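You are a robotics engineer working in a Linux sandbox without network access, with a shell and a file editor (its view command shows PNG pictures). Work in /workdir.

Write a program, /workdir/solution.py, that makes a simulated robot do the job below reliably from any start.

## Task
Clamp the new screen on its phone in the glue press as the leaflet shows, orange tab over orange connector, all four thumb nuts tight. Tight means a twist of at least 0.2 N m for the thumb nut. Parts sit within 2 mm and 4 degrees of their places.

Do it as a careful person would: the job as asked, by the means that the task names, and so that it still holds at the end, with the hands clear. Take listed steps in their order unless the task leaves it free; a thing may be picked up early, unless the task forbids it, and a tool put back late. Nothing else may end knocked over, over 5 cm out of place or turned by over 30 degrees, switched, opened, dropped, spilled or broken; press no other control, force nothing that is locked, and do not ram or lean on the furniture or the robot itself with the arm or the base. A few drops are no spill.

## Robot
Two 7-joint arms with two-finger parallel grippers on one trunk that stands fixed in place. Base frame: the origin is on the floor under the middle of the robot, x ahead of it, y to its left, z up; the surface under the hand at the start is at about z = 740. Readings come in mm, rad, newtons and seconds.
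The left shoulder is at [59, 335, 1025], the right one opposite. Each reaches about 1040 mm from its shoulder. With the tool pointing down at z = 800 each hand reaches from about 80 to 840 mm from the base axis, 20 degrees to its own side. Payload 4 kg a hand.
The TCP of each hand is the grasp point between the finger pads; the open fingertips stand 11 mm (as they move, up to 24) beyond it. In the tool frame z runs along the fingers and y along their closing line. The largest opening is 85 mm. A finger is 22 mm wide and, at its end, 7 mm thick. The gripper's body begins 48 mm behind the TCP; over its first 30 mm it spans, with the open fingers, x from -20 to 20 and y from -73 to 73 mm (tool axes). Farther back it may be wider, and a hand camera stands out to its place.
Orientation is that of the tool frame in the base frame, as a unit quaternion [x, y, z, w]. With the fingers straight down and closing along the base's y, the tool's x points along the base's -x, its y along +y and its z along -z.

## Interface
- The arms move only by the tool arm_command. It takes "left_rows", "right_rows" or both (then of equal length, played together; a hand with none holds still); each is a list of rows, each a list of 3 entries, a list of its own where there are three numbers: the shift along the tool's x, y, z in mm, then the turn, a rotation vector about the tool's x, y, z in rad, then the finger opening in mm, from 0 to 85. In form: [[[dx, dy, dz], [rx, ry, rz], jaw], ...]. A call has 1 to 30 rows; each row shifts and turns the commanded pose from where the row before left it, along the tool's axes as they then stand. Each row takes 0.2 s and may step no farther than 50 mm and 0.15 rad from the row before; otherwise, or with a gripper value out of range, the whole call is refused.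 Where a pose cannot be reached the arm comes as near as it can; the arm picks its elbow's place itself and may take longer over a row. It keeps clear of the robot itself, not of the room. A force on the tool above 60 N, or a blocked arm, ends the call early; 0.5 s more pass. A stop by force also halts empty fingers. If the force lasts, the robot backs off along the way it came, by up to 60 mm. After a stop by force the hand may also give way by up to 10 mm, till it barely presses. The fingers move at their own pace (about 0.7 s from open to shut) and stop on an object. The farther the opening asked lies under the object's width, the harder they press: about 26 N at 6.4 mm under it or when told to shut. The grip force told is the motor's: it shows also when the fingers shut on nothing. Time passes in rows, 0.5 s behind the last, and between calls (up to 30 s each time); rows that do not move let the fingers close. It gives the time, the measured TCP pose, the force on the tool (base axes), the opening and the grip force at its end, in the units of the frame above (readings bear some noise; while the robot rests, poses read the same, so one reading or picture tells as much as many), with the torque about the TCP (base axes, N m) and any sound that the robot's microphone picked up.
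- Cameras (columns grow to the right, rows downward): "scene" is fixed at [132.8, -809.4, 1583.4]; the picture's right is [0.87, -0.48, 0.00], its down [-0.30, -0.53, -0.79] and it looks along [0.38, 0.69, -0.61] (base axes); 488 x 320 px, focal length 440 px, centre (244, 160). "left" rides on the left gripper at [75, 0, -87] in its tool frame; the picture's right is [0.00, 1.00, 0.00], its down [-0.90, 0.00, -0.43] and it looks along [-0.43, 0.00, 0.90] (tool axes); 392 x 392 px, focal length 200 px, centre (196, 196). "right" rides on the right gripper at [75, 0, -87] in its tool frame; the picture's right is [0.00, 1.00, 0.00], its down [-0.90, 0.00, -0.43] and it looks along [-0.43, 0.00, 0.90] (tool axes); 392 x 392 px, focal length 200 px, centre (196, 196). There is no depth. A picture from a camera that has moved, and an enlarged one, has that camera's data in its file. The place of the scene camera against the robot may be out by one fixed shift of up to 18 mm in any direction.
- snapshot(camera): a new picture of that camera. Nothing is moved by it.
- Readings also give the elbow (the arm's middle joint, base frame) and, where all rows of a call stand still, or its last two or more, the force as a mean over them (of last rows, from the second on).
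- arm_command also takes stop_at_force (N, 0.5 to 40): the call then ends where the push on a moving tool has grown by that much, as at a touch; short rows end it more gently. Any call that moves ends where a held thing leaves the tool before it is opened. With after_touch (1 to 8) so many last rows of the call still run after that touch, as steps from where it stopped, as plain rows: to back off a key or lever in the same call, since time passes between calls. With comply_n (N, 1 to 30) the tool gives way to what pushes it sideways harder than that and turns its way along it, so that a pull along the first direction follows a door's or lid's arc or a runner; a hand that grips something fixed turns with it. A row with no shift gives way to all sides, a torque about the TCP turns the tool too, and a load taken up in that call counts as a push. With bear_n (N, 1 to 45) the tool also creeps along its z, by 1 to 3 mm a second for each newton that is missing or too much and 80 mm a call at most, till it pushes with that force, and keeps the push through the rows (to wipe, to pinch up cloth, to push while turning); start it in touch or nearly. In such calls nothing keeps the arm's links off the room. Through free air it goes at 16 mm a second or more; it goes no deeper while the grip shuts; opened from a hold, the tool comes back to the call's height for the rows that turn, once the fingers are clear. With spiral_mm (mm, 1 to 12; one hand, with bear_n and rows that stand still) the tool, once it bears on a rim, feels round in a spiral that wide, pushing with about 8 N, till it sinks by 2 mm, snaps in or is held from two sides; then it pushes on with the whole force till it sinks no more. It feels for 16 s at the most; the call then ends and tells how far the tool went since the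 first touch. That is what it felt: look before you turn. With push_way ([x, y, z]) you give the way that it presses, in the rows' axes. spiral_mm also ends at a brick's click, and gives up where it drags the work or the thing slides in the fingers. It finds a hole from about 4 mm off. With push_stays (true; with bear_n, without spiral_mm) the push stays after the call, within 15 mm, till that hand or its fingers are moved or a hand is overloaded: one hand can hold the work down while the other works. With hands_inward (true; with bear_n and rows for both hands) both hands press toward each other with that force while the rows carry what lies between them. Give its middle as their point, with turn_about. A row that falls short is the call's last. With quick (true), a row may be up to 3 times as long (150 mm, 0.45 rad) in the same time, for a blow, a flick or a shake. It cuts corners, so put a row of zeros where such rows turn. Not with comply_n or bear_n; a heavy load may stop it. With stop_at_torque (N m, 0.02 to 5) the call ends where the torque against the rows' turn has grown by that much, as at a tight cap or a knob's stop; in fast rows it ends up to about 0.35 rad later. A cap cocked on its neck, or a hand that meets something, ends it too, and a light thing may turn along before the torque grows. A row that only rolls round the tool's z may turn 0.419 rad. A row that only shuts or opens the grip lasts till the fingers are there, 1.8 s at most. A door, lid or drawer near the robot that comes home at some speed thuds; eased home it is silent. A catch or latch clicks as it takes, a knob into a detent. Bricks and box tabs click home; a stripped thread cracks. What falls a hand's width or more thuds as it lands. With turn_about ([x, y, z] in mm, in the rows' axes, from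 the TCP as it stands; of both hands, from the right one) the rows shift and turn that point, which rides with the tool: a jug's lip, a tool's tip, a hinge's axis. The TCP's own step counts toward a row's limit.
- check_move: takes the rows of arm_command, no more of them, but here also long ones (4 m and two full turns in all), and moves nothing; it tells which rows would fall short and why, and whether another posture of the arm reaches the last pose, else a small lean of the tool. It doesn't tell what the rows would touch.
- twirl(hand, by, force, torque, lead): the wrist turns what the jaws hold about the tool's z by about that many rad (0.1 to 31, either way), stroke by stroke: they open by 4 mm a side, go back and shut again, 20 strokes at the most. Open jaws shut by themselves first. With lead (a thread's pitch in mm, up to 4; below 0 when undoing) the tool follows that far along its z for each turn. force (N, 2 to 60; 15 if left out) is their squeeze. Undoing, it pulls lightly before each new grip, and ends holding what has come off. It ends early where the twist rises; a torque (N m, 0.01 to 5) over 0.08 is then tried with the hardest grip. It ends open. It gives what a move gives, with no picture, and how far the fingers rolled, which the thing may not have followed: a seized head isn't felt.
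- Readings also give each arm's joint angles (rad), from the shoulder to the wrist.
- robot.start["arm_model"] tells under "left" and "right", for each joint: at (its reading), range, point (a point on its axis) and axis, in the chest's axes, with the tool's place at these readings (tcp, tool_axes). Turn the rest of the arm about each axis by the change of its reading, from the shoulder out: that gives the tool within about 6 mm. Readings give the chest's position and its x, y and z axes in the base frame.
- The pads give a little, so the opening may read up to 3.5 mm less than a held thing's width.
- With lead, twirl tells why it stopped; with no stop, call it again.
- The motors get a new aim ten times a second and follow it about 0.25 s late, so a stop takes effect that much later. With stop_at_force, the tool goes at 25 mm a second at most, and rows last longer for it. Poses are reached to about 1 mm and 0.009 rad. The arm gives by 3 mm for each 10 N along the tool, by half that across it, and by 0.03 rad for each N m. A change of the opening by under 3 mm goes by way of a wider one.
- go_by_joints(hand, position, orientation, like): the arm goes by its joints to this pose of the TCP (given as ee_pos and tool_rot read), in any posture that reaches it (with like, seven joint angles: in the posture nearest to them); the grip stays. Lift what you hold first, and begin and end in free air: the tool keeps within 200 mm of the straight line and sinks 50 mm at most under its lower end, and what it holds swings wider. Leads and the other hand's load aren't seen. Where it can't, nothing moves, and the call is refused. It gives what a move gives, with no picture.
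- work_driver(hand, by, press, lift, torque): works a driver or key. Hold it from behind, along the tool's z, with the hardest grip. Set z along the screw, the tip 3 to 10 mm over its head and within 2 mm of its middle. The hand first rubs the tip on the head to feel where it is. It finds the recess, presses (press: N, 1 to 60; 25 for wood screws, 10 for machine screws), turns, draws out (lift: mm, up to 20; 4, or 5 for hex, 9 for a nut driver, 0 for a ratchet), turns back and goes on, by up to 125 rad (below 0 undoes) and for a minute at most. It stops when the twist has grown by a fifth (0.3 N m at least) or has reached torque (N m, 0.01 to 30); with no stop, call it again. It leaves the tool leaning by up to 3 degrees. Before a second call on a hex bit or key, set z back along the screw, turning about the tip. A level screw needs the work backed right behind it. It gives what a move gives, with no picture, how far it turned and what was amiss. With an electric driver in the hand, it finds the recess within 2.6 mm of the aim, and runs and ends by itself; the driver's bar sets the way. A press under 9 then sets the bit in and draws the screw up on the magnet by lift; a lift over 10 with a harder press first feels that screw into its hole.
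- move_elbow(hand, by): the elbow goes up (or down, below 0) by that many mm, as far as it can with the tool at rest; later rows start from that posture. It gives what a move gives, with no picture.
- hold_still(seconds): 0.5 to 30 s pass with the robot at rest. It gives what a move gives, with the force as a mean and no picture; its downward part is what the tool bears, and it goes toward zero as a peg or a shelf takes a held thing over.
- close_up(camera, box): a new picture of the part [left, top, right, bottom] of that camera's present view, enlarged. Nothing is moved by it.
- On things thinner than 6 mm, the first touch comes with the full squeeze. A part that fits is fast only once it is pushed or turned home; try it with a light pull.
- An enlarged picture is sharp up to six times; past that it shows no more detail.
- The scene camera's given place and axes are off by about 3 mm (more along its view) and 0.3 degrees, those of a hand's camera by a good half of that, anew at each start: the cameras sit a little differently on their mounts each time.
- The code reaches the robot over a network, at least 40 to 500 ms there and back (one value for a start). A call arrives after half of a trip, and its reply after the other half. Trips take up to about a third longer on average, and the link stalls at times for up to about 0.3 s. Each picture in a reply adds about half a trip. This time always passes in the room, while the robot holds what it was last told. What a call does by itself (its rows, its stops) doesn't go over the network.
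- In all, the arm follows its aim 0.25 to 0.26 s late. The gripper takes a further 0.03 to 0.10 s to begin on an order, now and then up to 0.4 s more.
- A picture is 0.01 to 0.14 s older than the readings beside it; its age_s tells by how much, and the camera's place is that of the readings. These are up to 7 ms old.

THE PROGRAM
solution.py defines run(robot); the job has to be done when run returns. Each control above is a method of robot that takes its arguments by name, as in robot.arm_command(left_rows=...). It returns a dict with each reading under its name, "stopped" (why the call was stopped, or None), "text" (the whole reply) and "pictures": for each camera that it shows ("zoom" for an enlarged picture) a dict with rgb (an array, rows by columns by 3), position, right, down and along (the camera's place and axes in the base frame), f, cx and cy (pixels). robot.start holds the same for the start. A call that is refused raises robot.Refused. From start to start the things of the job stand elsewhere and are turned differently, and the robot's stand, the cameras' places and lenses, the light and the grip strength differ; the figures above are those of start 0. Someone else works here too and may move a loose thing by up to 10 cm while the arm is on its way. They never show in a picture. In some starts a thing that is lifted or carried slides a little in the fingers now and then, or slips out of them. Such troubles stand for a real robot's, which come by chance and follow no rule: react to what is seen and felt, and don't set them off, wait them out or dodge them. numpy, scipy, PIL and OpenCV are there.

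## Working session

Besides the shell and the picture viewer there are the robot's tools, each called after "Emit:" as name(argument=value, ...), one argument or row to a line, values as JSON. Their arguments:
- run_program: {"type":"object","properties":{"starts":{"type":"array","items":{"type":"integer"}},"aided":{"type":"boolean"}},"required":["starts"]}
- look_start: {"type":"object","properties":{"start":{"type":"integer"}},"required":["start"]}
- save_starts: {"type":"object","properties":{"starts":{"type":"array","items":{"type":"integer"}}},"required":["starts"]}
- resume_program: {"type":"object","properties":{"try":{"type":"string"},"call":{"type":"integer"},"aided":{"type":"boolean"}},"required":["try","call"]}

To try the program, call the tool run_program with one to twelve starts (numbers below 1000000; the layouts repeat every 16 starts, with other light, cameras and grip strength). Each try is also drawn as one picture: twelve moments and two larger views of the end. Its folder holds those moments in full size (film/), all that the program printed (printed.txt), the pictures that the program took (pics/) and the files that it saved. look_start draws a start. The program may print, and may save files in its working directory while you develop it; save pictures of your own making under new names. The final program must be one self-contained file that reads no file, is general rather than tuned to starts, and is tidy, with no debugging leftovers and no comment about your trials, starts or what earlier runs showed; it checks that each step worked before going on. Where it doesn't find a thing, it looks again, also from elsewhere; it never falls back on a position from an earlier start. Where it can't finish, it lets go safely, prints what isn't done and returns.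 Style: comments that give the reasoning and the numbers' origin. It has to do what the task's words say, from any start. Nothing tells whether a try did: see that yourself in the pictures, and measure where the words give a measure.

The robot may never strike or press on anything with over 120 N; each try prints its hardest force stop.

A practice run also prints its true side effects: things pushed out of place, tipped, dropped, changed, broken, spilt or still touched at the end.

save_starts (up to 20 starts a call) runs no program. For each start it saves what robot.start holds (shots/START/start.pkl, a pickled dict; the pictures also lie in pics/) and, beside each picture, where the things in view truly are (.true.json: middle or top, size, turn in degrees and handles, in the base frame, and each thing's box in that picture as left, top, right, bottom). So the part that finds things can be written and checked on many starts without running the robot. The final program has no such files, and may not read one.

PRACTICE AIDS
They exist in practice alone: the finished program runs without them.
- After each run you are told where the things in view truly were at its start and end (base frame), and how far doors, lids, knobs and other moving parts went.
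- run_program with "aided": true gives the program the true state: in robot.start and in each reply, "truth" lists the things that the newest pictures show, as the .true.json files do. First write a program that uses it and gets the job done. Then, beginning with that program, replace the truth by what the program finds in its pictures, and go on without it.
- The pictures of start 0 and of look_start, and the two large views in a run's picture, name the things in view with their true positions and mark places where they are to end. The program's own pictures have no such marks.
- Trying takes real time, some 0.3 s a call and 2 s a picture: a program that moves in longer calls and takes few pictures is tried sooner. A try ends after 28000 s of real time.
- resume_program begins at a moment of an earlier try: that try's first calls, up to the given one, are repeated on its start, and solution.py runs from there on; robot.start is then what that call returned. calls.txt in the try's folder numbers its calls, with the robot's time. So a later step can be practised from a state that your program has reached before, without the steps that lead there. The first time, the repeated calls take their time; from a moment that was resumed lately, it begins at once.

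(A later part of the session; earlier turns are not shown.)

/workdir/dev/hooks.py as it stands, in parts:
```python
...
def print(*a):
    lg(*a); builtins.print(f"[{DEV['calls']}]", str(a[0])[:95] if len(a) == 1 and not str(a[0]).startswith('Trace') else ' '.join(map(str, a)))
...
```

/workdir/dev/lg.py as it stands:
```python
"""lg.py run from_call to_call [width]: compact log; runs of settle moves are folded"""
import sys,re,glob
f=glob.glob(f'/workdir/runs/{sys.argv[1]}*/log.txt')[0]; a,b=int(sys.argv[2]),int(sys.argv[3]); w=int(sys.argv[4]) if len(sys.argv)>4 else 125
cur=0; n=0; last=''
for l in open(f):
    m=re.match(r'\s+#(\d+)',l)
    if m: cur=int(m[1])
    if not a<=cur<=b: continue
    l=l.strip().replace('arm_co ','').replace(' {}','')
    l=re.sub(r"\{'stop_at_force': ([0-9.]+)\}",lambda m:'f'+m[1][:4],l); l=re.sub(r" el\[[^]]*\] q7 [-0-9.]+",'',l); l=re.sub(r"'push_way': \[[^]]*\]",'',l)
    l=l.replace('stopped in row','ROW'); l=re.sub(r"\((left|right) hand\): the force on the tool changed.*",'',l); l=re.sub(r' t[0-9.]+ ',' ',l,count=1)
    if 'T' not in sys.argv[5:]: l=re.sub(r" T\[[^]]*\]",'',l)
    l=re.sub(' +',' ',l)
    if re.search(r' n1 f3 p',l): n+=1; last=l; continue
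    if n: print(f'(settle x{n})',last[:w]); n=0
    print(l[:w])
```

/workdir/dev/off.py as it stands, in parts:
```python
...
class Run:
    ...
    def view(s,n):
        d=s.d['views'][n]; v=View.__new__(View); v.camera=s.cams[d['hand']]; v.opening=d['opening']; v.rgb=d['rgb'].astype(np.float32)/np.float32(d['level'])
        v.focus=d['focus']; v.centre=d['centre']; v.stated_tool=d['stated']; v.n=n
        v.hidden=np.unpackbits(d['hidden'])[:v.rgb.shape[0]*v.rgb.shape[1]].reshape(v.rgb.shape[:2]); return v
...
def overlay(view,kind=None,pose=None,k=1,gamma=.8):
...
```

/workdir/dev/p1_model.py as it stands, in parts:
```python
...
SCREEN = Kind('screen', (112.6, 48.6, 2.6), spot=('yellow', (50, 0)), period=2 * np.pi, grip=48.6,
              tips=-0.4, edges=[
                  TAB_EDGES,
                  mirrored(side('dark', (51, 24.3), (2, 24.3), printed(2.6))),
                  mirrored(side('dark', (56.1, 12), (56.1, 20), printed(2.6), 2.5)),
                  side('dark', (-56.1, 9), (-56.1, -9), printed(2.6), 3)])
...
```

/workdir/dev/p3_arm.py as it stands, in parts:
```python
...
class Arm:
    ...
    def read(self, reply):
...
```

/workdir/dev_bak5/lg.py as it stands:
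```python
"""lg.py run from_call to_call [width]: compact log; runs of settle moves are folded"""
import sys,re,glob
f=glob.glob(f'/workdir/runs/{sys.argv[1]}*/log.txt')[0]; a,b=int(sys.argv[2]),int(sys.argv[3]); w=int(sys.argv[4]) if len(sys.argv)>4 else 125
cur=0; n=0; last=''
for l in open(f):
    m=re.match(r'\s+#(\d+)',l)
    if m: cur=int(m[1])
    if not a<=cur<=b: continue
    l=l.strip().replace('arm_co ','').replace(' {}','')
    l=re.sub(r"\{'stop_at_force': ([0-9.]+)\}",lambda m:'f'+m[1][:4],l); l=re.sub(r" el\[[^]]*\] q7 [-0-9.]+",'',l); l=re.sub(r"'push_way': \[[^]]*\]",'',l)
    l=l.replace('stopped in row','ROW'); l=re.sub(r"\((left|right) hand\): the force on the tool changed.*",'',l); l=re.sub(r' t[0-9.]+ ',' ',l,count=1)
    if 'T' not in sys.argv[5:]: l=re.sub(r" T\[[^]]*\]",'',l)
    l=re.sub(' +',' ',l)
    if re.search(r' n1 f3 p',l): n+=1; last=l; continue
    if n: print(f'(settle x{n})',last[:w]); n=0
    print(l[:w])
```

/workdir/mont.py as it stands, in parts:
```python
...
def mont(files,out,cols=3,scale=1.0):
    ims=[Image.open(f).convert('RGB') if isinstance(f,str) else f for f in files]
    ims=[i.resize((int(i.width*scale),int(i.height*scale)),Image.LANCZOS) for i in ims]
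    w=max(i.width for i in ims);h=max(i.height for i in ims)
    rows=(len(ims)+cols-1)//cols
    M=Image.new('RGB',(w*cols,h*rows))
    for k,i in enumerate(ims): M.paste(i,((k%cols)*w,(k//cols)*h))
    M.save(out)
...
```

Emit:
run_program(
  starts=[47,50,57,58,53,61,49,52,54,55],
)

```text
start 47: the program ran to its end; ended at 1356 s after 837 calls; force stops 0; side effects: none; picture: runs/018_start47/film.png
truly, at the start (base frame, mm): phone mould middle [764.0, 362.0, 751.0], turned 113.0 degrees; open phone middle [635.0, 360.0, 757.0], turned -87.0 degrees; replacement screen middle [545.0, 355.0, 754.0], turned -87.0 degrees; pressure pad middle [531.0, 52.0, 744.0], turned -106.0 degrees; press plate middle [749.0, -123.0, 756.0], turned -75.0 degrees; rubber buffer middle [816.0, 56.0, 745.0], turned 11.0 degrees; rubber buffer middle [520.0, 198.0, 745.0], turned 12.0 degrees; rubber buffer middle [624.0, -31.0, 745.0], turned 93.0 degrees; rubber buffer middle [488.0, -152.0, 745.0], turned 151.0 degrees; thumb nut middle [469.0, 194.0, 747.0], turned 115.0 degrees; thumb nut middle [683.0, -252.0, 747.0], turned -162.0 degrees; thumb nut middle [616.0, -74.0, 747.0], turned 72.0 degrees; thumb nut middle [592.0, -243.0, 747.0], turned -128.0 degrees; screen parts board middle [635.0, 360.0, 746.0], turned -87.0 degrees; loan phone middle [728.0, -425.0, 814.0], turned -90.0 degrees; loan phone middle [776.0, -425.0, 814.0], turned -90.0 degrees
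truly, at the end (base frame, mm): phone mould middle [675.0, 100.0, 757.0], turned 90.0 degrees; open phone middle [675.0, 100.0, 762.0], turned -90.0 degrees; replacement screen middle [676.0, 100.0, 766.0], turned -90.0 degrees; pressure pad middle [676.0, 100.0, 772.0], turned -90.0 degrees; press plate middle [676.0, 100.0, 793.0], turned -90.0 degrees; rubber buffer middle [722.0, 143.0, 790.0], turned -82.0 degrees; rubber buffer middle [722.0, 55.0, 790.0], turned 98.0 degrees; thumb nut middle [722.0, 144.0, 802.0], turned 169.0 degrees; thumb nut middle [628.0, 144.0, 802.0], turned -48.0 degrees; thumb nut middle [722.0, 56.0, 802.0], turned 162.0 degrees; thumb nut middle [628.0, 56.0, 802.0], turned -55.0 degrees; screen parts board middle [635.0, 360.0, 746.0], turned -87.0 degrees; loan phone middle [728.0, -425.0, 814.0], turned -90.0 degrees
[235] lay the pad on the screen: the pressure pad has been moved
[312] spiral 17.1 -> 0.7 F[ 0.1 -0.1  1.2] lean 0
[384] own 7.3 -> 7.2 F[-3.9  1.6  3.3] lean 20
[389] own 6.7 -> -0.1 F[-2.8  0.4  3.4] lean 20
[837] The screen is clamped on its phone, with all four thumb nuts tight.
[837] END call 837 t 1356 real 1869

start 50: the program ran to its end; ended at 1493 s after 827 calls; force stops 0; side effects: none; picture: runs/018_start50/film.png
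truly, at the start (base frame, mm): phone mould middle [538.0, 186.0, 745.0], turned 161.0 degrees; open phone middle [653.0, 343.0, 757.0], turned -99.0 degrees; replacement screen middle [564.0, 357.0, 754.0], turned -99.0 degrees; pressure pad middle [497.0, 66.0, 744.0], turned 77.0 degrees; press plate middle [737.0, -134.0, 756.0], turned -61.0 degrees; rubber buffer middle [787.0, 72.0, 745.0], turned 71.0 degrees; rubber buffer middle [503.0, -152.0, 745.0], turned 96.0 degrees; rubber buffer middle [587.0, -72.0, 745.0], turned 147.0 degrees; rubber buffer middle [599.0, -205.0, 745.0], turned 146.0 degrees; thumb nut middle [770.0, 117.0, 747.0], turned 91.0 degrees; thumb nut middle [607.0, 0.0, 747.0], turned 136.0 degrees; thumb nut middle [503.0, -103.0, 747.0], turned 35.0 degrees; thumb nut middle [608.0, -131.0, 747.0], turned -92.0 degrees; loan phone middle [728.0, -425.0, 814.0], turned -90.0 degrees; loan phone middle [776.0, -425.0, 814.0], turned -90.0 degrees; screen parts board middle [653.0, 343.0, 746.0], turned -99.0 degrees
truly, at the end (base frame, mm): phone mould middle [675.0, 100.0, 757.0], turned 90.0 degrees; open phone middle [675.0, 100.0, 762.0], turned -90.0 degrees; replacement screen middle [675.0, 100.0, 766.0], turned -90.0 degrees; pressure pad middle [675.0, 100.0, 772.0], turned 90.0 degrees; press plate middle [675.0, 99.0, 793.0], turned -90.0 degrees; rubber buffer middle [629.0, 56.0, 790.0], turned 44.0 degrees; rubber buffer middle [722.0, 143.0, 790.0], turned 21.0 degrees; rubber buffer middle [722.0, 55.0, 790.0], turned 176.0 degrees; rubber buffer middle [628.0, 145.0, 790.0], turned 100.0 degrees; thumb nut middle [628.0, 56.0, 802.0], turned 176.0 degrees; thumb nut middle [722.0, 144.0, 802.0], turned 171.0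 degrees; thumb nut middle [722.0, 56.0, 802.0], turned 138.0 degrees; thumb nut middle [628.0, 144.0, 802.0], turned 4.0 degrees; screen parts board middle [653.0, 343.0, 746.0], turned -99.0 degrees; loan phone middle [728.0, -425.0, 814.0], turned -90.0 degrees
[184] put the buffers on the studs: the rubber buffer has been moved
[213] spiral 7.0 -> 0.6 F[ 0.4 -0.9  0.9] lean 1
[235] own 7.8 -> 0.6 F[-0.6 -2.3  2.7] lean 0
[280] own 16.0 -> 7.5 F[-2.3 -0.1  2.3] lean 10
[294] own 7.6 -> 7.6 F[-4.3 -1.6  2.3] lean 10
[306] own 7.6 -> 7.6 F[-4.9 -0.5  3.3] lean 10
[326] own 7.6 -> 7.5 F[-5.  -2.1  3.8] lean 10
[331] own 7.4 -> 7.4 F[-4.3  0.   3.3] lean 11
[360] own 7.5 -> 7.4 F[-1.8  0.2  2.7] lean 10
[365] own 6.8 -> 0.4 F[-2.   0.9  3.7] lean 11
[827] The screen is clamped on its phone, with all four thumb nuts tight.
[827] END call 827 t 1493 real 1979

start 57: the program ran to its end; ended at 1456 s after 917 calls; force stops 0; side effects: none; picture: runs/018_start57/film.png
truly, at the start (base frame, mm): phone mould middle [754.0, 262.0, 751.0], turned 73.0 degrees; open phone middle [640.0, 260.0, 757.0], turned -111.0 degrees; replacement screen middle [556.0, 292.0, 754.0], turned -111.0 degrees; pressure pad middle [511.0, 30.0, 744.0], turned -50.0 degrees; press plate middle [741.0, -158.0, 756.0], turned -95.0 degrees; rubber buffer middle [543.0, -145.0, 745.0], turned -6.0 degrees; rubber buffer middle [546.0, -186.0, 745.0], turned 102.0 degrees; rubber buffer middle [496.0, -116.0, 745.0], turned 38.0 degrees; rubber buffer middle [535.0, -96.0, 745.0], turned -76.0 degrees; thumb nut middle [761.0, -49.0, 747.0], turned 29.0 degrees; thumb nut middle [669.0, -266.0, 747.0], turned 16.0 degrees; thumb nut middle [609.0, -213.0, 747.0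], turned 135.0 degrees; thumb nut middle [634.0, -130.0, 747.0], turned -113.0 degrees; screen parts board middle [640.0, 260.0, 746.0], turned -111.0 degrees; loan phone middle [728.0, -475.0, 814.0], turned -90.0 degrees
truly, at the end (base frame, mm): phone mould middle [675.0, 50.0, 757.0], turned 90.0 degrees; open phone middle [675.0, 50.0, 762.0], turned -90.0 degrees; replacement screen middle [675.0, 50.0, 766.0], turned -90.0 degrees; pressure pad middle [675.0, 50.0, 772.0], turned -90.0 degrees; press plate middle [676.0, 50.0, 793.0], turned -90.0 degrees; rubber buffer middle [628.0, 94.0, 790.0], turned 16.0 degrees; rubber buffer middle [629.0, 6.0, 790.0], turned 66.0 degrees; rubber buffer middle [722.0, 95.0, 790.0], turned -140.0 degrees; thumb nut middle [628.0, 6.0, 802.0], turned -179.0 degrees; thumb nut middle [722.0, 6.0, 802.0], turned 110.0 degrees; thumb nut middle [628.0, 94.0, 802.0], turned -121.0 degrees; thumb nut middle [722.0, 94.0, 802.0], turned -8.0 degrees; screen parts board middle [640.0, 260.0, 746.0], turned -111.0 degrees; loan phone middle [728.0, -475.0, 814.0], turned -90.0 degrees
[273] put the plate on the studs: the press plate has been moved
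[395] own 16.5 -> 16.4 F[-1.  -1.2  4.9] lean 0
[401] own 7.4 -> 7.4 F[-4.4 -0.5  3.8] lean 0
[417] own 7.5 -> 7.6 F[-4.6 -1.7  2.6] lean 0
[422] own 7.7 -> 7.6 F[-2.4 -2.1  3. ] lean 1
[438] own 6.5 -> 0.6 F[-0.9  0.2  3.7] lean 1
[917] The screen is clamped on its phone, with all four thumb nuts tight.
[917] END call 917 t 1456 real 1979

start 58: the program ran to its end; ended at 2005 s after 1206 calls; force stops 0; side effects: none; picture: runs/018_start58/film.png
truly, at the start (base frame, mm): phone mould middle [737.0, 320.0, 751.0], turned 179.0 degrees; open phone middle [631.0, 283.0, 757.0], turned -91.0 degrees; replacement screen middle [541.0, 284.0, 754.0], turned -91.0 degrees; pressure pad middle [522.0, 107.0, 744.0], turned 77.0 degrees; press plate middle [694.0, -197.0, 756.0], turned 76.0 degrees; rubber buffer middle [557.0, -103.0, 745.0], turned 115.0 degrees; rubber buffer middle [584.0, -144.0, 745.0], turned 131.0 degrees; rubber buffer middle [439.0, -262.0, 745.0], turned 127.0 degrees; rubber buffer middle [429.0, -221.0, 745.0], turned -146.0 degrees; thumb nut middle [531.0, -242.0, 747.0], turned -13.0 degrees; thumb nut middle [494.0, -42.0, 747.0], turned -86.0 degrees; thumb nut middle [582.0, -284.0, 747.0], turned 73.0 degrees; thumb nut middle [684.0, -71.0, 747.0], turned 13.0 degrees; loan phone middle [678.0, -475.0, 814.0], turned -90.0 degrees; loan phone middle [726.0, -475.0, 814.0], turned -90.0 degrees; screen parts board middle [631.0, 283.0, 746.0], turned -91.0 degrees
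truly, at the end (base frame, mm): phone mould middle [625.0, 50.0, 757.0], turned 90.0 degrees; open phone middle [625.0, 50.0, 762.0], turned -90.0 degrees; replacement screen middle [625.0, 51.0, 766.0], turned -90.0 degrees; pressure pad middle [626.0, 51.0, 772.0], turned 90.0 degrees; press plate middle [625.0, 50.0, 793.0], turned 90.0 degrees; rubber buffer middle [672.0, 94.0, 790.0], turned 138.0 degrees; rubber buffer middle [672.0, 7.0, 790.0], turned -173.0 degrees; thumb nut middle [578.0, 94.0, 802.0], turned 122.0 degrees; thumb nut middle [672.0, 94.0, 802.0], turned -38.0 degrees; thumb nut middle [672.0, 6.0, 802.0], turned -160.0 degrees; thumb nut middle [578.0, 6.0, 802.0], turned 95.0 degrees; screen parts board middle [631.0, 283.0, 746.0], turned -91.0 degrees; loan phone middle [678.0, -475.0, 814.0], turned -90.0 degrees; loan phone middle [726.0, -475.0, 814.0], turned -90.0 degrees; charging adapter middle [690.0, -630.0, 752.0], turned -90.0 degrees
[279] spiral 7.8 -> 0.7 F[0.7 0.6 0. ] lean 1
[301] own 15.2 -> 7.4 F[-0.9 -1.4  3.3] lean 1
[308] own 7.4 -> 7.4 F[ 2.3 -1.7  2.8] lean 1
[337] own 7.4 -> 7.3 F[-0.1 -2.6  3.9] lean 0
[342] own 7.4 -> 7.3 F[ 2.  -3.2  4.3] lean 1
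[354] own 7.3 -> 7.4 F[ 1.1 -3.8  3.3] lean 1
[382] own 7.5 -> 7.4 F[ 1.7 -1.9  2.4] lean 1
[393] own 7.5 -> 7.4 F[-2.4 -3.3  3.7] lean 0
[418] own 7.4 -> 7.3 F[ 1.  -4.2  2.9] lean 1
[447] own 7.3 -> 7.4 F[-1.3 -1.9  3. ] lean 0
[455] own 7.3 -> 0.5 F[ 0.2 -0.4  2.8] lean 0
[503] own 16.3 -> 16.4 F[ 0.3 -1.   2.9] lean 0
[511] own 16.2 -> 15.8 F[-2.7 -2.8  4.5] lean 0
[530] own 16.3 -> 16.3 F[-0.6 -0.8  3.9] lean 0
[538] own 15.5 -> 7.2 F[-1.8 -0.9  2.9] lean 0
[563] own 7.2 -> 7.2 F[-2.8 -1.3  3.4] lean 0
[581] own 7.3 -> 7.2 F[-4.1 -2.8  4. ] lean 0
[610] own 7.3 -> 7.2 F[-5.3 -3.3  3.1] lean 0
[623] own 7.2 -> 7.2 F[-4.6 -3.5  2.9] lean 1
[652] own 7.3 -> 7.3 F[-5.1 -4.8  3.2] lean 1
[664] own 7.2 -> 7.2 F[-0.7  0.1  3.5] lean 1
[666] put the buffers on the studs: the rubber buffer does not go into its place
[714] spiral 15.5 -> 0.4 F[0.5 0.1 0.8] lean 1
[1206] The screen is clamped on its phone, with all four thumb nuts tight.
[1206] END call 1206 t 2005 real 2509

start 53: the program ran to its end; ended at 1640 s after 995 calls; force stops 0; side effects: none; picture: runs/018_start53/film.png
truly, at the start (base frame, mm): phone mould middle [770.0, 280.0, 751.0], turned -114.0 degrees; open phone middle [668.0, 286.0, 757.0], turned -79.0 degrees; replacement screen middle [580.0, 268.0, 754.0], turned -79.0 degrees; pressure pad middle [600.0, -16.0, 744.0], turned 69.0 degrees; press plate middle [668.0, -163.0, 756.0], turned -94.0 degrees; rubber buffer middle [811.0, 60.0, 745.0], turned -70.0 degrees; rubber buffer middle [574.0, -212.0, 745.0], turned -81.0 degrees; rubber buffer middle [608.0, 125.0, 745.0], turned -24.0 degrees; rubber buffer middle [527.0, -193.0, 745.0], turned -35.0 degrees; thumb nut middle [775.0, -211.0, 747.0], turned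 -156.0 degrees; thumb nut middle [554.0, -110.0, 747.0], turned -58.0 degrees; thumb nut middle [560.0, -256.0, 747.0], turned 23.0 degrees; thumb nut middle [672.0, -299.0, 747.0], turned 100.0 degrees; loan phone middle [778.0, -475.0, 814.0], turned -90.0 degrees; screen parts board middle [668.0, 286.0, 746.0], turned -79.0 degrees; loan phone middle [826.0, -475.0, 814.0], turned -90.0 degrees
truly, at the end (base frame, mm): phone mould middle [725.0, 50.0, 757.0], turned -90.0 degrees; open phone middle [726.0, 50.0, 762.0], turned -90.0 degrees; replacement screen middle [725.0, 50.0, 766.0], turned -90.0 degrees; pressure pad middle [726.0, 50.0, 772.0], turned 90.0 degrees; press plate middle [724.0, 51.0, 793.0], turned -90.0 degrees; rubber buffer middle [678.0, 94.0, 790.0], turned -105.0 degrees; rubber buffer middle [773.0, 6.0, 790.0], turned -148.0 degrees; rubber buffer middle [772.0, 94.0, 790.0], turned -29.0 degrees; rubber buffer middle [678.0, 6.0, 790.0], turned -47.0 degrees; thumb nut middle [678.0, 6.0, 802.0], turned 10.0 degrees; thumb nut middle [772.0, 94.0, 802.0], turned 83.0 degrees; thumb nut middle [678.0, 94.0, 802.0], turned 126.0 degrees; thumb nut middle [772.0, 6.0, 802.0], turned 164.0 degrees; screen parts board middle [668.0, 286.0, 746.0], turned -79.0 degrees
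[216] put the buffers on the studs: the rubber buffer has been moved
[293] own 15.7 -> 15.9 F[-1.3 -0.8  3.7] lean 1
[309] own 15.2 -> 6.6 F[-1.9  1.2  3.6] lean 0
[338] own 6.8 -> 6.7 F[-4.4 -0.7  4.2] lean 0
[343] own 6.8 -> 6.8 F[-3.8 -0.5  3.8] lean 1
[357] own 6.8 -> 6.7 F[-4.1  0.1  2.3] lean 1
[386] own 6.7 -> 6.7 F[-7.3 -1.5  4.5] lean 1
[415] own 6.8 -> 6.8 F[-4.6  0.1  3.5] lean 1
[433] own 6.8 -> 6.7 F[-4.1 -0.7  4. ] lean 1
[462] own 6.7 -> 6.7 F[-3.8 -0.6  2.9] lean 1
[474] own 6.9 -> 6.9 F[-2.1 -0.7  3.3] lean 2
[476] put the buffers on the studs: the rubber buffer does not go into its place
[995] The screen is clamped on its phone, with all four thumb nuts tight.
[995] END call 995 t 1640 real 2148

start 61: the program ran to its end; ended at 1424 s after 759 calls; force stops 0; side effects: none; picture: runs/018_start61/film.png
truly, at the start (base frame, mm): phone mould middle [619.0, 405.0, 750.0], turned -46.0 degrees; open phone middle [504.0, 316.0, 757.0], turned -93.0 degrees; replacement screen middle [414.0, 320.0, 754.0], turned -93.0 degrees; pressure pad middle [387.0, -54.0, 744.0], turned -137.0 degrees; press plate middle [590.0, -137.0, 756.0], turned 76.0 degrees; rubber buffer middle [344.0, 58.0, 745.0], turned -68.0 degrees; rubber buffer middle [534.0, -268.0, 745.0], turned 19.0 degrees; rubber buffer middle [481.0, -92.0, 745.0], turned -34.0 degrees; rubber buffer middle [443.0, -304.0, 745.0], turned -164.0 degrees; thumb nut middle [353.0, -224.0, 747.0], turned 105.0 degrees; thumb nut middle [390.0, -273.0, 747.0], turned 81.0 degrees; thumb nut middle [476.0, -241.0, 747.0], turned 37.0 degrees; thumb nut middle [417.0, -196.0, 747.0], turned -116.0 degrees; screen parts board middle [504.0, 316.0, 746.0], turned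 -93.0 degrees; leaflet middle [809.0, 8.0, 873.0], turned -98.0 degrees; loan phone middle [578.0, -475.0, 814.0], turned -90.0 degrees
truly, at the end (base frame, mm): phone mould middle [525.0, 50.0, 757.0], turned -90.0 degrees; open phone middle [525.0, 50.0, 762.0], turned -90.0 degrees; replacement screen middle [526.0, 50.0, 766.0], turned -90.0 degrees; pressure pad middle [525.0, 50.0, 772.0], turned -90.0 degrees; press plate middle [525.0, 51.0, 793.0], turned 90.0 degrees; rubber buffer middle [479.0, 94.0, 790.0], turned -52.0 degrees; rubber buffer middle [479.0, 6.0, 790.0], turned -27.0 degrees; rubber buffer middle [573.0, 94.0, 790.0], turned -121.0 degrees; thumb nut middle [478.0, 94.0, 802.0], turned -141.0 degrees; thumb nut middle [572.0, 94.0, 802.0], turned 171.0 degrees; thumb nut middle [572.0, 6.0, 802.0], turned 133.0 degrees; thumb nut middle [478.0, 6.0, 802.0], turned -25.0 degrees; screen parts board middle [504.0, 316.0, 746.0], turned -93.0 degrees; loan phone middle [578.0, -475.0, 814.0], turned -90.0 degrees; loan phone middle [626.0, -475.0, 814.0], turned -90.0 degrees; loan phone middle [674.0, -475.0, 814.0], turned -90.0 degrees
[295] own 7.5 -> 7.5 F[-1.3 -0.9  3.6] lean 0
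[300] own 7.5 -> 7.3 F[-1.2 -0.9  4.2] lean 0
[306] own 7.5 -> 7.5 F[-1.2 -0.5  4.1] lean 0
[319] own 7.5 -> 0.3 F[-1.1 -2.1  3.6] lean 0
[759] The screen is clamped on its phone, with all four thumb nuts tight.
[759] END call 759 t 1423 real 1997

start 49: the program ran to its end; ended at 1558 s after 1000 calls; force stops 0; side effects: none; picture: runs/018_start49/film.png
truly, at the start (base frame, mm): phone mould middle [702.0, 378.0, 751.0], turned 98.0 degrees; open phone middle [582.0, 383.0, 757.0], turned -81.0 degrees; replacement screen middle [493.0, 369.0, 754.0], turned -81.0 degrees; pressure pad middle [481.0, 99.0, 744.0], turned -24.0 degrees; press plate middle [679.0, -14.0, 756.0], turned 94.0 degrees; rubber buffer middle [453.0, 212.0, 745.0], turned 87.0 degrees; rubber buffer middle [557.0, -171.0, 745.0], turned 116.0 degrees; rubber buffer middle [715.0, -140.0, 745.0], turned 29.0 degrees; rubber buffer middle [605.0, -129.0, 745.0], turned 14.0 degrees; thumb nut middle [478.0, -189.0, 747.0], turned 26.0 degrees; thumb nut middle [714.0, 178.0, 747.0], turned -127.0 degrees; thumb nut middle [557.0, -103.0, 747.0], turned -16.0 degrees; thumb nut middle [490.0, -91.0, 747.0], turned -177.0 degrees; loan phone middle [678.0, -375.0, 814.0], turned -90.0 degrees; screen parts board middle [582.0, 383.0, 746.0], turned -81.0 degrees
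truly, at the end (base frame, mm): phone mould middle [625.0, 150.0, 757.0], turned 90.0 degrees; open phone middle [626.0, 150.0, 762.0], turned -90.0 degrees; replacement screen middle [626.0, 150.0, 766.0], turned -90.0 degrees; pressure pad middle [626.0, 149.0, 772.0], turned -90.0 degrees; press plate middle [626.0, 149.0, 793.0], turned 90.0 degrees; rubber buffer middle [673.0, 194.0, 790.0], turned -17.0 degrees; rubber buffer middle [579.0, 194.0, 790.0], turned 145.0 degrees; rubber buffer middle [579.0, 105.0, 790.0], turned -47.0 degrees; rubber buffer middle [673.0, 106.0, 790.0], turned 48.0 degrees; thumb nut middle [578.0, 106.0, 802.0], turned 88.0 degrees; thumb nut middle [672.0, 194.0, 802.0], turned 76.0 degrees; thumb nut middle [578.0, 194.0, 802.0], turned -154.0 degrees; thumb nut middle [672.0, 106.0, 802.0], turned 22.0 degrees; screen parts board middle [582.0, 383.0, 746.0], turned -81.0 degrees; loan phone middle [678.0, -375.0, 814.0], turned -90.0 degrees; charging adapter middle [690.0, -530.0, 752.0], turned -90.0 degrees
[68] put the mould into the press: the mould is not in the fingers
[256] put the plate on the studs: the left arm was stopped in row 2 (left hand): the held thing left 
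[331] own 7.9 -> 7.9 F[-0.8 -2.1  3.2] lean 0
[337] own 7.9 -> 0.5 F[-0.5 -3.5  3.4] lean 0
[386] own 7.1 -> 7.0 F[-1.1 -0.1  2.8] lean 0
[398] own 7.1 -> 7.1 F[-3.3 -0.4  4.2] lean 1
[418] own 7.1 -> 7.0 F[-4.6  1.2  3.5] lean 1
[429] own 7.1 -> 7.0 F[-3.2 -0.5  4. ] lean 1
[434] own 7.1 -> 7.0 F[-2.3 -2.   4.5] lean 1
[463] own 7.0 -> 7.0 F[-6.2 -1.   4.4] lean 1
[479] own 7.0 -> 7.0 F[-4.6 -1.1  3.6] lean 1
[508] own 7.0 -> 7.0 F[-5.2 -1.5  4. ] lean 1
[537] own 7.1 -> 7.1 F[-4.3 -0.8  4. ] lean 1
[542] own 7.1 -> 7.1 F[-3.9  0.8  3.3] lean 1
[544] put the buffers on the studs: the rubber buffer does not go into its place
[576] spiral 7.3 -> 0.6 F[-3.8  3.2  1.3] lean 1
[1000] The screen is clamped on its phone, with all four thumb nuts tight.
[1000] END call 1000 t 1558 real 2238

start 52: the program ran to its end; ended at 1484 s after 884 calls; force stops 0; side effects: none; picture: runs/018_start52/film.png
truly, at the start (base frame, mm): phone mould middle [678.0, 367.0, 750.0], turned -105.0 degrees; open phone middle [595.0, 254.0, 757.0], turned -75.0 degrees; replacement screen middle [508.0, 230.0, 754.0], turned -75.0 degrees; pressure pad middle [448.0, -70.0, 744.0], turned 92.0 degrees; press plate middle [617.0, -174.0, 756.0], turned -89.0 degrees; rubber buffer middle [449.0, -216.0, 745.0], turned -180.0 degrees; rubber buffer middle [723.0, -179.0, 745.0], turned 147.0 degrees; rubber buffer middle [477.0, 30.0, 745.0], turned 31.0 degrees; rubber buffer middle [704.0, 38.0, 745.0], turned -74.0 degrees; thumb nut middle [728.0, 83.0, 747.0], turned -121.0 degrees; thumb nut middle [469.0, -281.0, 747.0], turned -111.0 degrees; thumb nut middle [512.0, -26.0, 747.0], turned -167.0 degrees; thumb nut middle [522.0, -288.0, 747.0], turned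 -157.0 degrees; screen parts board middle [595.0, 254.0, 746.0], turned -75.0 degrees
truly, at the end (base frame, mm): phone mould middle [625.0, 50.0, 757.0], turned -90.0 degrees; open phone middle [626.0, 50.0, 762.0], turned -90.0 degrees; replacement screen middle [626.0, 50.0, 766.0], turned -90.0 degrees; pressure pad middle [626.0, 50.0, 772.0], turned 90.0 degrees; press plate middle [625.0, 50.0, 793.0], turned -89.0 degrees; rubber buffer middle [672.0, 6.0, 790.0], turned -151.0 degrees; rubber buffer middle [578.0, 93.0, 790.0], turned 171.0 degrees; rubber buffer middle [672.0, 93.0, 790.0], turned -1.0 degrees; rubber buffer middle [578.0, 5.0, 790.0], turned -34.0 degrees; thumb nut middle [578.0, 94.0, 802.0], turned 118.0 degrees; thumb nut middle [672.0, 6.0, 802.0], turned -61.0 degrees; thumb nut middle [672.0, 94.0, 802.0], turned -78.0 degrees; thumb nut middle [578.0, 6.0, 802.0], turned -105.0 degrees; screen parts board middle [595.0, 254.0, 746.0], turned -75.0 degrees
[42] put the mould into the press: the left arm was stopped in row 2 (left hand): the held thing lef
[121] lay the screen on the phone: the screen has been moved
[291] put the plate on the studs: the press plate has been moved
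[417] own 17.1 -> 17.1 F[ 0.  -0.6  3. ] lean 0
[437] own 17.0 -> 17.3 F[-1.8 -0.5  5.5] lean 0
[448] own 17.1 -> 17.1 F[0.1 0.  2.8] lean 1
[453] own 16.2 -> 1.2 F[-1.6 -0.4  2.4] lean 1
[884] The screen is clamped on its phone, with all four thumb nuts tight.
[884] END call 884 t 1484 real 2162

start 54: the program ran to its end; ended at 1401 s after 849 calls; force stops 0; side effects: none; picture: runs/018_start54/film.png
truly, at the start (base frame, mm): phone mould middle [706.0, 247.0, 751.0], turned 110.0 degrees; open phone middle [605.0, 304.0, 757.0], turned -96.0 degrees; replacement screen middle [515.0, 313.0, 754.0], turned -96.0 degrees; pressure pad middle [463.0, 108.0, 744.0], turned 112.0 degrees; press plate middle [645.0, -181.0, 756.0], turned -59.0 degrees; rubber buffer middle [622.0, 152.0, 745.0], turned 132.0 degrees; rubber buffer middle [492.0, -157.0, 745.0], turned -47.0 degrees; rubber buffer middle [760.0, -110.0, 745.0], turned -156.0 degrees; rubber buffer middle [449.0, -292.0, 745.0], turned 151.0 degrees; thumb nut middle [753.0, -10.0, 747.0], turned 162.0 degrees; thumb nut middle [753.0, 56.0, 747.0], turned 124.0 degrees; thumb nut middle [475.0, -29.0, 747.0], turned -96.0 degrees; thumb nut middle [527.0, -245.0, 747.0], turned 25.0 degrees; loan phone middle [678.0, -475.0, 814.0], turned -90.0 degrees; screen parts board middle [605.0, 304.0, 746.0], turned -96.0 degrees; loan phone middle [726.0, -475.0, 814.0], turned -90.0 degrees
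truly, at the end (base frame, mm): phone mould middle [625.0, 50.0, 757.0], turned 90.0 degrees; open phone middle [625.0, 50.0, 762.0], turned -90.0 degrees; replacement screen middle [625.0, 50.0, 766.0], turned -90.0 degrees; pressure pad middle [625.0, 50.0, 772.0], turned 90.0 degrees; press plate middle [625.0, 50.0, 793.0], turned -89.0 degrees; rubber buffer middle [672.0, 95.0, 790.0], turned -158.0 degrees; rubber buffer middle [672.0, 6.0, 790.0], turned 2.0 degrees; thumb nut middle [578.0, 6.0, 802.0], turned -115.0 degrees; thumb nut middle [578.0, 94.0, 802.0], turned -89.0 degrees; thumb nut middle [672.0, 94.0, 802.0], turned -13.0 degrees; thumb nut middle [672.0, 6.0, 802.0], turned 119.0 degrees; screen parts board middle [605.0, 304.0, 746.0], turned -96.0 degrees; loan phone middle [678.0, -475.0, 814.0], turned -90.0 degrees; loan phone middle [726.0, -475.0, 814.0], turned -90.0 degrees
[205] spiral 6.5 -> 0.0 F[ 1.3 -0.5  0.6] lean 1
[249] spiral 8.0 -> 0.8 F[-0.3 -0.6  0.6] lean 1
[272] own 15.9 -> 7.8 F[-3.7 -2.1  3.7] lean 5
[279] own 8.0 -> 7.9 F[-4.5 -0.5  2.7] lean 6
[304] own 7.9 -> 7.9 F[-4.9 -2.5  4.5] lean 6
[309] own 7.9 -> 7.9 F[-3.  -0.2  3.1] lean 6
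[331] own 7.8 -> 7.8 F[-5.9  0.8  3.7] lean 6
[338] own 7.9 -> 7.9 F[-3.5  0.1  3.3] lean 6
[367] own 7.9 -> 7.9 F[-5.2 -0.4  3.1] lean 6
[372] own 7.9 -> 7.9 F[-2.6 -0.4  4.1] lean 6
[397] own 7.9 -> 7.8 F[-3.7 -2.2  3.3] lean 6
[405] own 7.9 -> 7.8 F[-2.6  1.8  3.8] lean 6
[407] put the buffers on the studs: the rubber buffer does not go into its place
[849] The screen is clamped on its phone, with all four thumb nuts tight.
[849] END call 849 t 1401 real 1947

start 55: the program ran to its end; ended at 1302 s after 714 calls; force stops 0; side effects: none; picture: runs/018_start55/film.png
truly, at the start (base frame, mm): phone mould middle [739.0, 438.0, 750.0], turned -105.0 degrees; open phone middle [653.0, 348.0, 757.0], turned -94.0 degrees; replacement screen middle [563.0, 355.0, 754.0], turned -94.0 degrees; pressure pad middle [574.0, 181.0, 744.0], turned -86.0 degrees; press plate middle [779.0, -98.0, 756.0], turned 7.0 degrees; rubber buffer middle [740.0, 215.0, 745.0], turned 140.0 degrees; rubber buffer middle [672.0, -129.0, 745.0], turned -100.0 degrees; rubber buffer middle [622.0, -222.0, 745.0], turned -167.0 degrees; rubber buffer middle [581.0, -31.0, 745.0], turned 112.0 degrees; thumb nut middle [526.0, -167.0, 747.0], turned 87.0 degrees; thumb nut middle [757.0, 38.0, 747.0], turned 104.0 degrees; thumb nut middle [531.0, 25.0, 747.0], turned 179.0 degrees; thumb nut middle [757.0, -264.0, 747.0], turned 17.0 degrees; loan phone middle [728.0, -425.0, 814.0], turned -90.0 degrees; loan phone middle [776.0, -425.0, 814.0], turned -90.0 degrees; screen parts board middle [653.0, 348.0, 746.0], turned -94.0 degrees
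truly, at the end (base frame, mm): phone mould middle [675.0, 100.0, 757.0], turned -90.0 degrees; open phone middle [675.0, 100.0, 762.0], turned -90.0 degrees; replacement screen middle [675.0, 100.0, 766.0], turned -90.0 degrees; pressure pad middle [675.0, 99.0, 772.0], turned -90.0 degrees; press plate middle [676.0, 99.0, 793.0], turned 90.0 degrees; rubber buffer middle [722.0, 143.0, 790.0], turned 53.0 degrees; rubber buffer middle [629.0, 56.0, 790.0], turned -79.0 degrees; rubber buffer middle [628.0, 145.0, 790.0], turned -168.0 degrees; rubber buffer middle [722.0, 56.0, 790.0], turned 121.0 degrees; thumb nut middle [722.0, 56.0, 802.0], turned -177.0 degrees; thumb nut middle [628.0, 56.0, 802.0], turned -173.0 degrees; thumb nut middle [722.0, 144.0, 802.0], turned -86.0 degrees; thumb nut middle [628.0, 144.0, 802.0], turned 128.0 degrees; screen parts board middle [653.0, 348.0, 746.0], turned -94.0 degrees; loan phone middle [728.0, -425.0, 814.0], turned -90.0 degrees
[114] lay the screen on the phone: the screen is not in the fingers
[183] lay the pad on the screen: the pressure pad has been moved
[283] own 7.6 -> 0.6 F[ 1.3 -0.8  3.3] lean 0
[332] own 6.9 -> -0.1 F[ 0.2  0.6 -0.3] lean 0
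[714] The screen is clamped on its phone, with all four thumb nuts tight.
[714] END call 714 t 1302 real 1874
```

```bash
cd /workdir; python3 dev/lg.py 018_start55 100 114 140; echo; python3 dev/lg.py 018_start49 52 68 140;  echo; python3 dev/lg.py 018_start49 574 579 300; echo;  python3 dev/lg.py 018_start49 250 256 140; python3 - <<'E'
import glob,re
for f in sorted(glob.glob('runs/018_*/log.txt')):
    st={}; order=[]
    for l in open(f):
        m=re.match(r'== (\d+) .* call (\d+)',l)
        if m: st.setdefault(int(m[1]),int(m[2]))
    k=sorted(st)
    print(f[9:16],' '.join(f'{st[b]-st[a]:4d}' for a,b in zip(k,k[1:])))
E
grep -h "touched" runs/018_*/log.txt | tr -d ' \n' | sed 's/touched/ /g'
```

```text
#100 l n1 p[675.2 100.7 795.1] w60.3 g0.0 F[-0.6 0.3 -0.6]
fit phone v[101] [675.75 99.63 757.37] yaw -90.49 tilt [-0.02 -0.19] share 1.00 moved [ 0.83 0.4 -0.07]
-> phone [0.59 0.42 5.43] [675.75 99.63 757.37] yaw -90.49 tilt [-0.02 -0.19]
== 3 lay the screen on the phone call 101 t 170 real 340 cpu 40
plan screen [563.58 354.85] left cost -0.81 lean 0 hold [-0. 0. 20.74] rolls 1.44 1.92
#102 l n2 p[676.4 100.4 860.4] w59.2 g0.0 F[-0.9 0.5 -1.7]
#103 l n7 p[559.9 354.2 860.7] w59.2 g0.1 F[-0.2 0.5 0.2]
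fit screen v[104] [563.53 354.34 752.63] yaw -94.40 tilt [-0. 0.] share 0.75 moved [ 0.51 -0.01 0. ]
fit screen v[104] [563.34 354.44 754.72] yaw -94.13 tilt [ 0.28 -2.68] share 0.81 moved [ 0.42 -0.21 2.09]
plan screen [563.53 354.34] left cost -0.86 lean 0 hold [-0. 0. 20.74] rolls 1.45 1.92
#105 l n17 f6.0 p[564.4 354.3 778.8] w59.2 g0.0 F[-0.7 0. -0.6]
fit screen v[104, 106] [563.47 354.17 752.63] yaw -94.50 tilt [ 0. -0.] share 0.62 moved [ 0.17 -0.05 0. ]
fit screen v[104, 106] [563.41 354.47 754.12] yaw -94.31 tilt [ 0.15 -3.36] share 0.71 moved [-0.12 -0.13 1.49]
fit screen v[106] [563.29 354.33 754.2 ] yaw -94.40 tilt [ 0.15 -3.33] share 0.58 moved [ 0.14 -0.11 0.09]
#107 l n2 f4 p[564.7 351.9 773.9] w59.2 g0.1 F[-0.2 -0.7 -0.3]
(settle x4) #111 l n1 f3 p[563.6 353.2 774.8] w59.2 g0.0 F[ 0.4 -0.8 -0.5]
#112 l n1 p[563.5 353.1 773.9] w51.2 g0.1 F[-0.6 0.3 0.2]
#113 l n1 p[563.8 353.2 774.7] w48.7 g15.7 F[ 0.2 -0.7 1.5]
#114 l n1 p[564.2 353.2 776.4] w42.0 g0.1 F[ 0.5 0.7 -0.4] ROW 1 (left hand): the held thing left the tool; the commanded pose is now the me
TROUBLE the screen is not in the fingers call 114
lay the screen on the phone: the screen is not in the fingers

(settle x16) #67 l n1 f3 p[628.3 149.7 779. ] w51.6 g2.2 F[ 3.7 -0.2 0.3]
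#68 l n4 f3.0 p[628.7 149.7 779.2] w50.9 g0.5 F[ 0.7 -0.2 0.4] ROW 3 
TROUBLE the mould is not in the fingers call 68
put the mould into the press: the mould is not in the fingers

#574 l n4 f3.0 p[578.1 106.5 824. ] w17.7 g20.5 F[-0.4 -0.9 0.1]
#575 l n12 f6 p[578.5 106.6 816.9] w17.7 g20.6 F[-0.4 0.7 1.3] ROW 9 
#576 l n2 {'bear_n': 4, , 'spiral_mm': 2} p[578.8 105.3 810.2] w17.1 g18.8 F[-3.8 3.2 1.3] {'the left tool went since the first touch': [0.6, -1.2, 0.3]}
spiral 7.3 -> 0.6 F[-3.8 3.2 1.3] lean 1
#577 l n1 p[578.7 105.3 810.2] w25.8 g0.0 F[ 0.6 -1.1 0.1]
#578 l n1 p[580.3 104.2 828.3] w25.8 g0.1 F[ 0.1 0.3 -0.7]
fit rubber buffer v[579] [578.36 105.19 784.55] yaw -113.37 tilt [ 0.01 -0.02] share 1.00 moved [0.78 0.01 0.19]
-> rubber buffer [ 44.72 -46.8 32.59] [578.36 105.19 784.55] yaw -113.37 tilt [ 0.01 -0.02]
== 11 set the nuts on the studs call 579 t 844 real 1301 cpu 161
plan thumb nut [ 557.38 -102.51] left cost -0.11 lean 0 hold [ 0. 0. 26.31] rolls 3.34 3.84
plan thumb nut [490.63 -91.17] left cost -0.14 lean 0 hold [ 0. 0. 26.31] rolls 3.39 3.84
plan thumb nut [ 478.89 -189.13] left cost 0.06 lean 0 hold [ 0. 0. 26.31] rolls 3.25 3.84
plan thumb nut [541. -10.04] left cost -0.30 lean 0 hold [ 0. 0. 26.31] rolls 3.76 3.84

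#251 l n4 f4 p[679.5 -14.7 775.2] w36.7 g0.1 F[-0.3 -0.5 0.5]
(settle x3) #254 l n1 f3 p[679.8 -13.6 776.4] w36.7 g0.1 F[0.1 0. 0. ]
#255 l n1 p[679.4 -13.7 776. ] w26.1 g24.0 F[-0.4 -0.1 -0.1]
#256 l n2 p[679.7 -13.8 850.7] w17.3 g0.1 F[0.1 0.5 0.3] ROW 2 (left hand): the held thing left the tool; the commanded pose is now the meas
TROUBLE the left arm was ROW 2 (left hand): the held thing left the tool; the commanded pose is now the measured one call 256
put the plate on the studs: the left arm was ROW 2 (left hand): the held thing left the tool; the commanded pose is now the measured one
start47   28   27   53  122   35    0   23   27   23   26   28   20   22   29   24   67   45   46   48   24   18   22   24   12   12   15
start49   29   72   40   63   21   20   41   25   29   23  216   20   31   17   20   42   45   47   48   23   23   18   28   12   14   18
start50   29   36   22   42   21    0   28   38   22   20  110   18   19   24   22   64   58   59   51   19   17   20   23   18   14   17
start52   28   47   41  131   22   17   41   28   26   18   57   20   20   22   22   45   53   45   59   22   27   19   13   13   12   15
start53   28   22   21   57   23   18   21   20   46   21  235   19   24   19   17  117   47   50   92   10   22   12    9    8   12   14
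start54   28   23   25   59   20    0   27   26   21   23  194   23   22   21   23   52   46   49   49   11   20   21   24   10    8   12
start55   29   26   46   77   36    0   24   23   25   24   25   21   17   24   26   45   43   44   44   17   14   17   14    9   12   17
start57   28   19   43  138   38    0   46   19   30   19   61   20   24   17   20   91   59   54   46   27   21   15   23   14   14   16
start58   29   71   53   54   19    0   34   22  176   25  248   28   24   25   26   57   56   56   70   15   22   18   19   13   12   19
start61   29   41   35   66   18    0   24   20   20   21   48   27   19   19   19   55   54   43   53   20   27   18   16   12   15   21
 -0.06 0.42 1.02 0.11 0.01 -0.09 0.03 -0.04 -0.03 -0.03 -0.05 0.05 -0.08 0.02 -0.09 0.19 -0.11 -0.26 0.5 1.21 0.23 0.2 0.2 0.03 -0.17 -0.42 0.11 0.21 -0.01 -0.26 0.2 0.1 0.2 0.3 -0.06 0.02 -0.01 0.12 -0.11 -0.36 0.59 1.09 0.32 0.2 0.2 0.32 -0.28 0.31 0.21 0.41 0.12 -0.28 0.22 0.22 0.02 0.12
```

```bash
cd /workdir; cat > dev/t16.py <<'E'
exec(open('/workdir/dev/off.py').read().split("if __name__")[0])
r=Run('018_start55')
l=[l for l in r.log if l['views']==[104,106]]
ims=[overlay(r.view(n),SCREEN,l[0]['pose'],1.8) for n in (104,106)]
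mont(ims,'/workdir/pics/m1.png',2,1)
E
python3 dev/t16.py; grep -h "fit screen" runs/01[78]_*/log.txt | awk '{print $NF, $0}' | grep "75[0-9]\.[0-9]* *\] yaw" | grep -v "v\[[0-9]*, [0-9]*, " | sed 's/.*fit screen//; s/moved.*//' | cut -c1-90 | awk '{printf "%s | ", $0; if (NR%1==0) print ""}' | grep -v "share 1.00\|share 0.9" | head -50
```

```text
 v[94] [550.07 315.61 752.69] yaw -90.30 tilt [-0.02  0.  ] share 0.83  | 
 v[148] [493.02 368.34 752.5 ] yaw -80.74 tilt [-0.06  0.  ] share 0.84  | 
 v[137] [467.54 371.72 752.73] yaw -95.52 tilt [ 0. -0.] share 0.88  | 
 v[83] [507.91 230.08 752.53] yaw -74.62 tilt [-0. -0.] share 0.80  | 
 v[83] [509.44 228.65 759.96] yaw -75.30 tilt [-2.45  4.44] share 0.80  | 
 v[83, 85] [507.96 230.01 752.52] yaw -74.63 tilt [-0.  0.] share 0.78  | 
 v[83, 85] [507.93 230.04 752.36] yaw -74.61 tilt [-0.3  -0.09] share 0.78  | 
 v[85] [507.99 229.98 752.42] yaw -74.61 tilt [-0.07  0.02] share 0.75  | 
 v[91, 93] [579.96 267.97 752.42] yaw -78.96 tilt [-0.  0.] share 0.85  | 
 v[91, 93] [579.99 267.86 752.88] yaw -78.98 tilt [0.21 0.59] share 0.83  | 
 v[93] [580.34 268.16 752.21] yaw -78.94 tilt [0.03 0.12] share 0.78  | 
 v[91] [515.06 313.09 752.34] yaw -95.96 tilt [-0. -0.] share 0.83  | 
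 v[91, 93] [515.01 313.06 752.35] yaw -95.95 tilt [-0. -0.] share 0.85  | 
 v[91, 93] [515.15 313.2  754.45] yaw -96.12 tilt [-0.88 -3.26] share 0.81  | 
 v[84] [562.97 353.73 752.54] yaw -94.44 tilt [0. 0.] share 0.82  | 
 v[84] [563.21 353.88 754.29] yaw -94.80 tilt [-0.13 -2.75] share 0.87  | 
 v[84, 86] [563.02 353.84 752.54] yaw -94.44 tilt [-0.  0.] share 0.78  | 
 v[84, 86] [563.01 353.82 752.6 ] yaw -94.44 tilt [-0.1   0.05] share 0.78  | 
 v[86] [563.07 353.91 752.53] yaw -94.46 tilt [-0.01  0.04] share 0.74  | 
 v[73, 75] [491.85 294.16 752.64] yaw -82.10 tilt [ 0. -0.] share 0.85  | 
 v[73, 75] [491.86 294.12 752.83] yaw -82.09 tilt [-0.01 -0.17] share 0.85  | 
 v[75] [491.66 294.01 752.9 ] yaw -82.05 tilt [-0.04 -0.09] share 0.75  | 
 v[80] [541.59 273.23 752.64] yaw -69.76 tilt [ 0. -0.] share 0.84  | 
 v[80] [541.7  273.1  753.45] yaw -69.80 tilt [-0.18  0.13] share 0.84  | 
 v[80, 82] [541.7  273.09 752.63] yaw -69.68 tilt [-0.  0.] share 0.66  | 
 v[80, 82] [541.75 273.45 751.57] yaw -69.59 tilt [ 0.23 -0.64] share 0.71  | 
 v[82] [542.29 273.16 752.59] yaw -69.70 tilt [-0.02  0.03] share 0.75  | 
 v[108, 110] [414.25 319.77 752.54] yaw -92.66 tilt [0. 0.] share 0.87  | 
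 v[108, 110] [414.25 319.76 752.56] yaw -92.66 tilt [0.1  0.08] share 0.87  | 
 v[110] [414.19 319.81 752.46] yaw -92.63 tilt [-0.    0.05] share 0.83  | 
 v[69] [511.6  296.82 752.51] yaw -83.38 tilt [0. 0.] share 0.66  | 
 v[69] [512.07 296.83 756.58] yaw -83.82 tilt [-1.33 -3.96] share 0.84  | 
 v[69, 72] [511.76 296.78 752.51] yaw -83.25 tilt [ 0. -0.] share 0.71  | 
 v[69, 72] [512.09 297.02 755.87] yaw -83.77 tilt [ 0.33 -5.18] share 0.76  | 
 v[72] [511.97 296.56 752.91] yaw -83.34 tilt [-0.03 -0.15] share 0.81  | 
 v[112, 114] [545.44 354.36 752.64] yaw -87.18 tilt [ 0. -0.] share 0.88  | 
 v[112, 114] [545.47 354.24 753.22] yaw -87.21 tilt [-0.03 -0.01] share 0.89  | 
 v[114] [545.49 354.32 753.02] yaw -87.19 tilt [ 0.01 -0.08] share 0.82  | 
 v[144] [492.93 368.45 752.66] yaw -80.74 tilt [ 0. -0.] share 0.73  | 
 v[144] [493.86 367.25 758.3 ] yaw -81.13 tilt [-1.28  2.91] share 0.81  | 
 v[144, 146] [492.93 368.42 752.66] yaw -80.75 tilt [-0. -0.] share 0.67  | 
 v[144, 146] [492.99 368.35 753.13] yaw -80.78 tilt [0.7  0.02] share 0.70  | 
 v[146] [492.96 368.36 752.87] yaw -80.77 tilt [-0.02 -0.02] share 0.61  | 
 v[90] [563.82 356.49 752.63] yaw -98.74 tilt [-0. -0.] share 0.85  | 
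 v[90, 92] [563.84 356.55 752.63] yaw -98.73 tilt [-0. -0.] share 0.81  | 
 v[90, 92] [563.84 356.42 753.2 ] yaw -98.72 tilt [-0.12  0.15] share 0.80  | 
 v[92] [563.89 356.53 752.93] yaw -98.74 tilt [-0.02 -0.02] share 0.75  | 
 v[119] [508.2  230.07 752.43] yaw -74.82 tilt [ 0. -0.] share 0.70  | 
 v[119, 121] [508.2  230.04 752.43] yaw -74.86 tilt [ 0. -0.] share 0.61  | 
 v[119, 121] [508.14 230.11 752.14] yaw -74.85 tilt [0.58 0.01] share 0.61  | 
```

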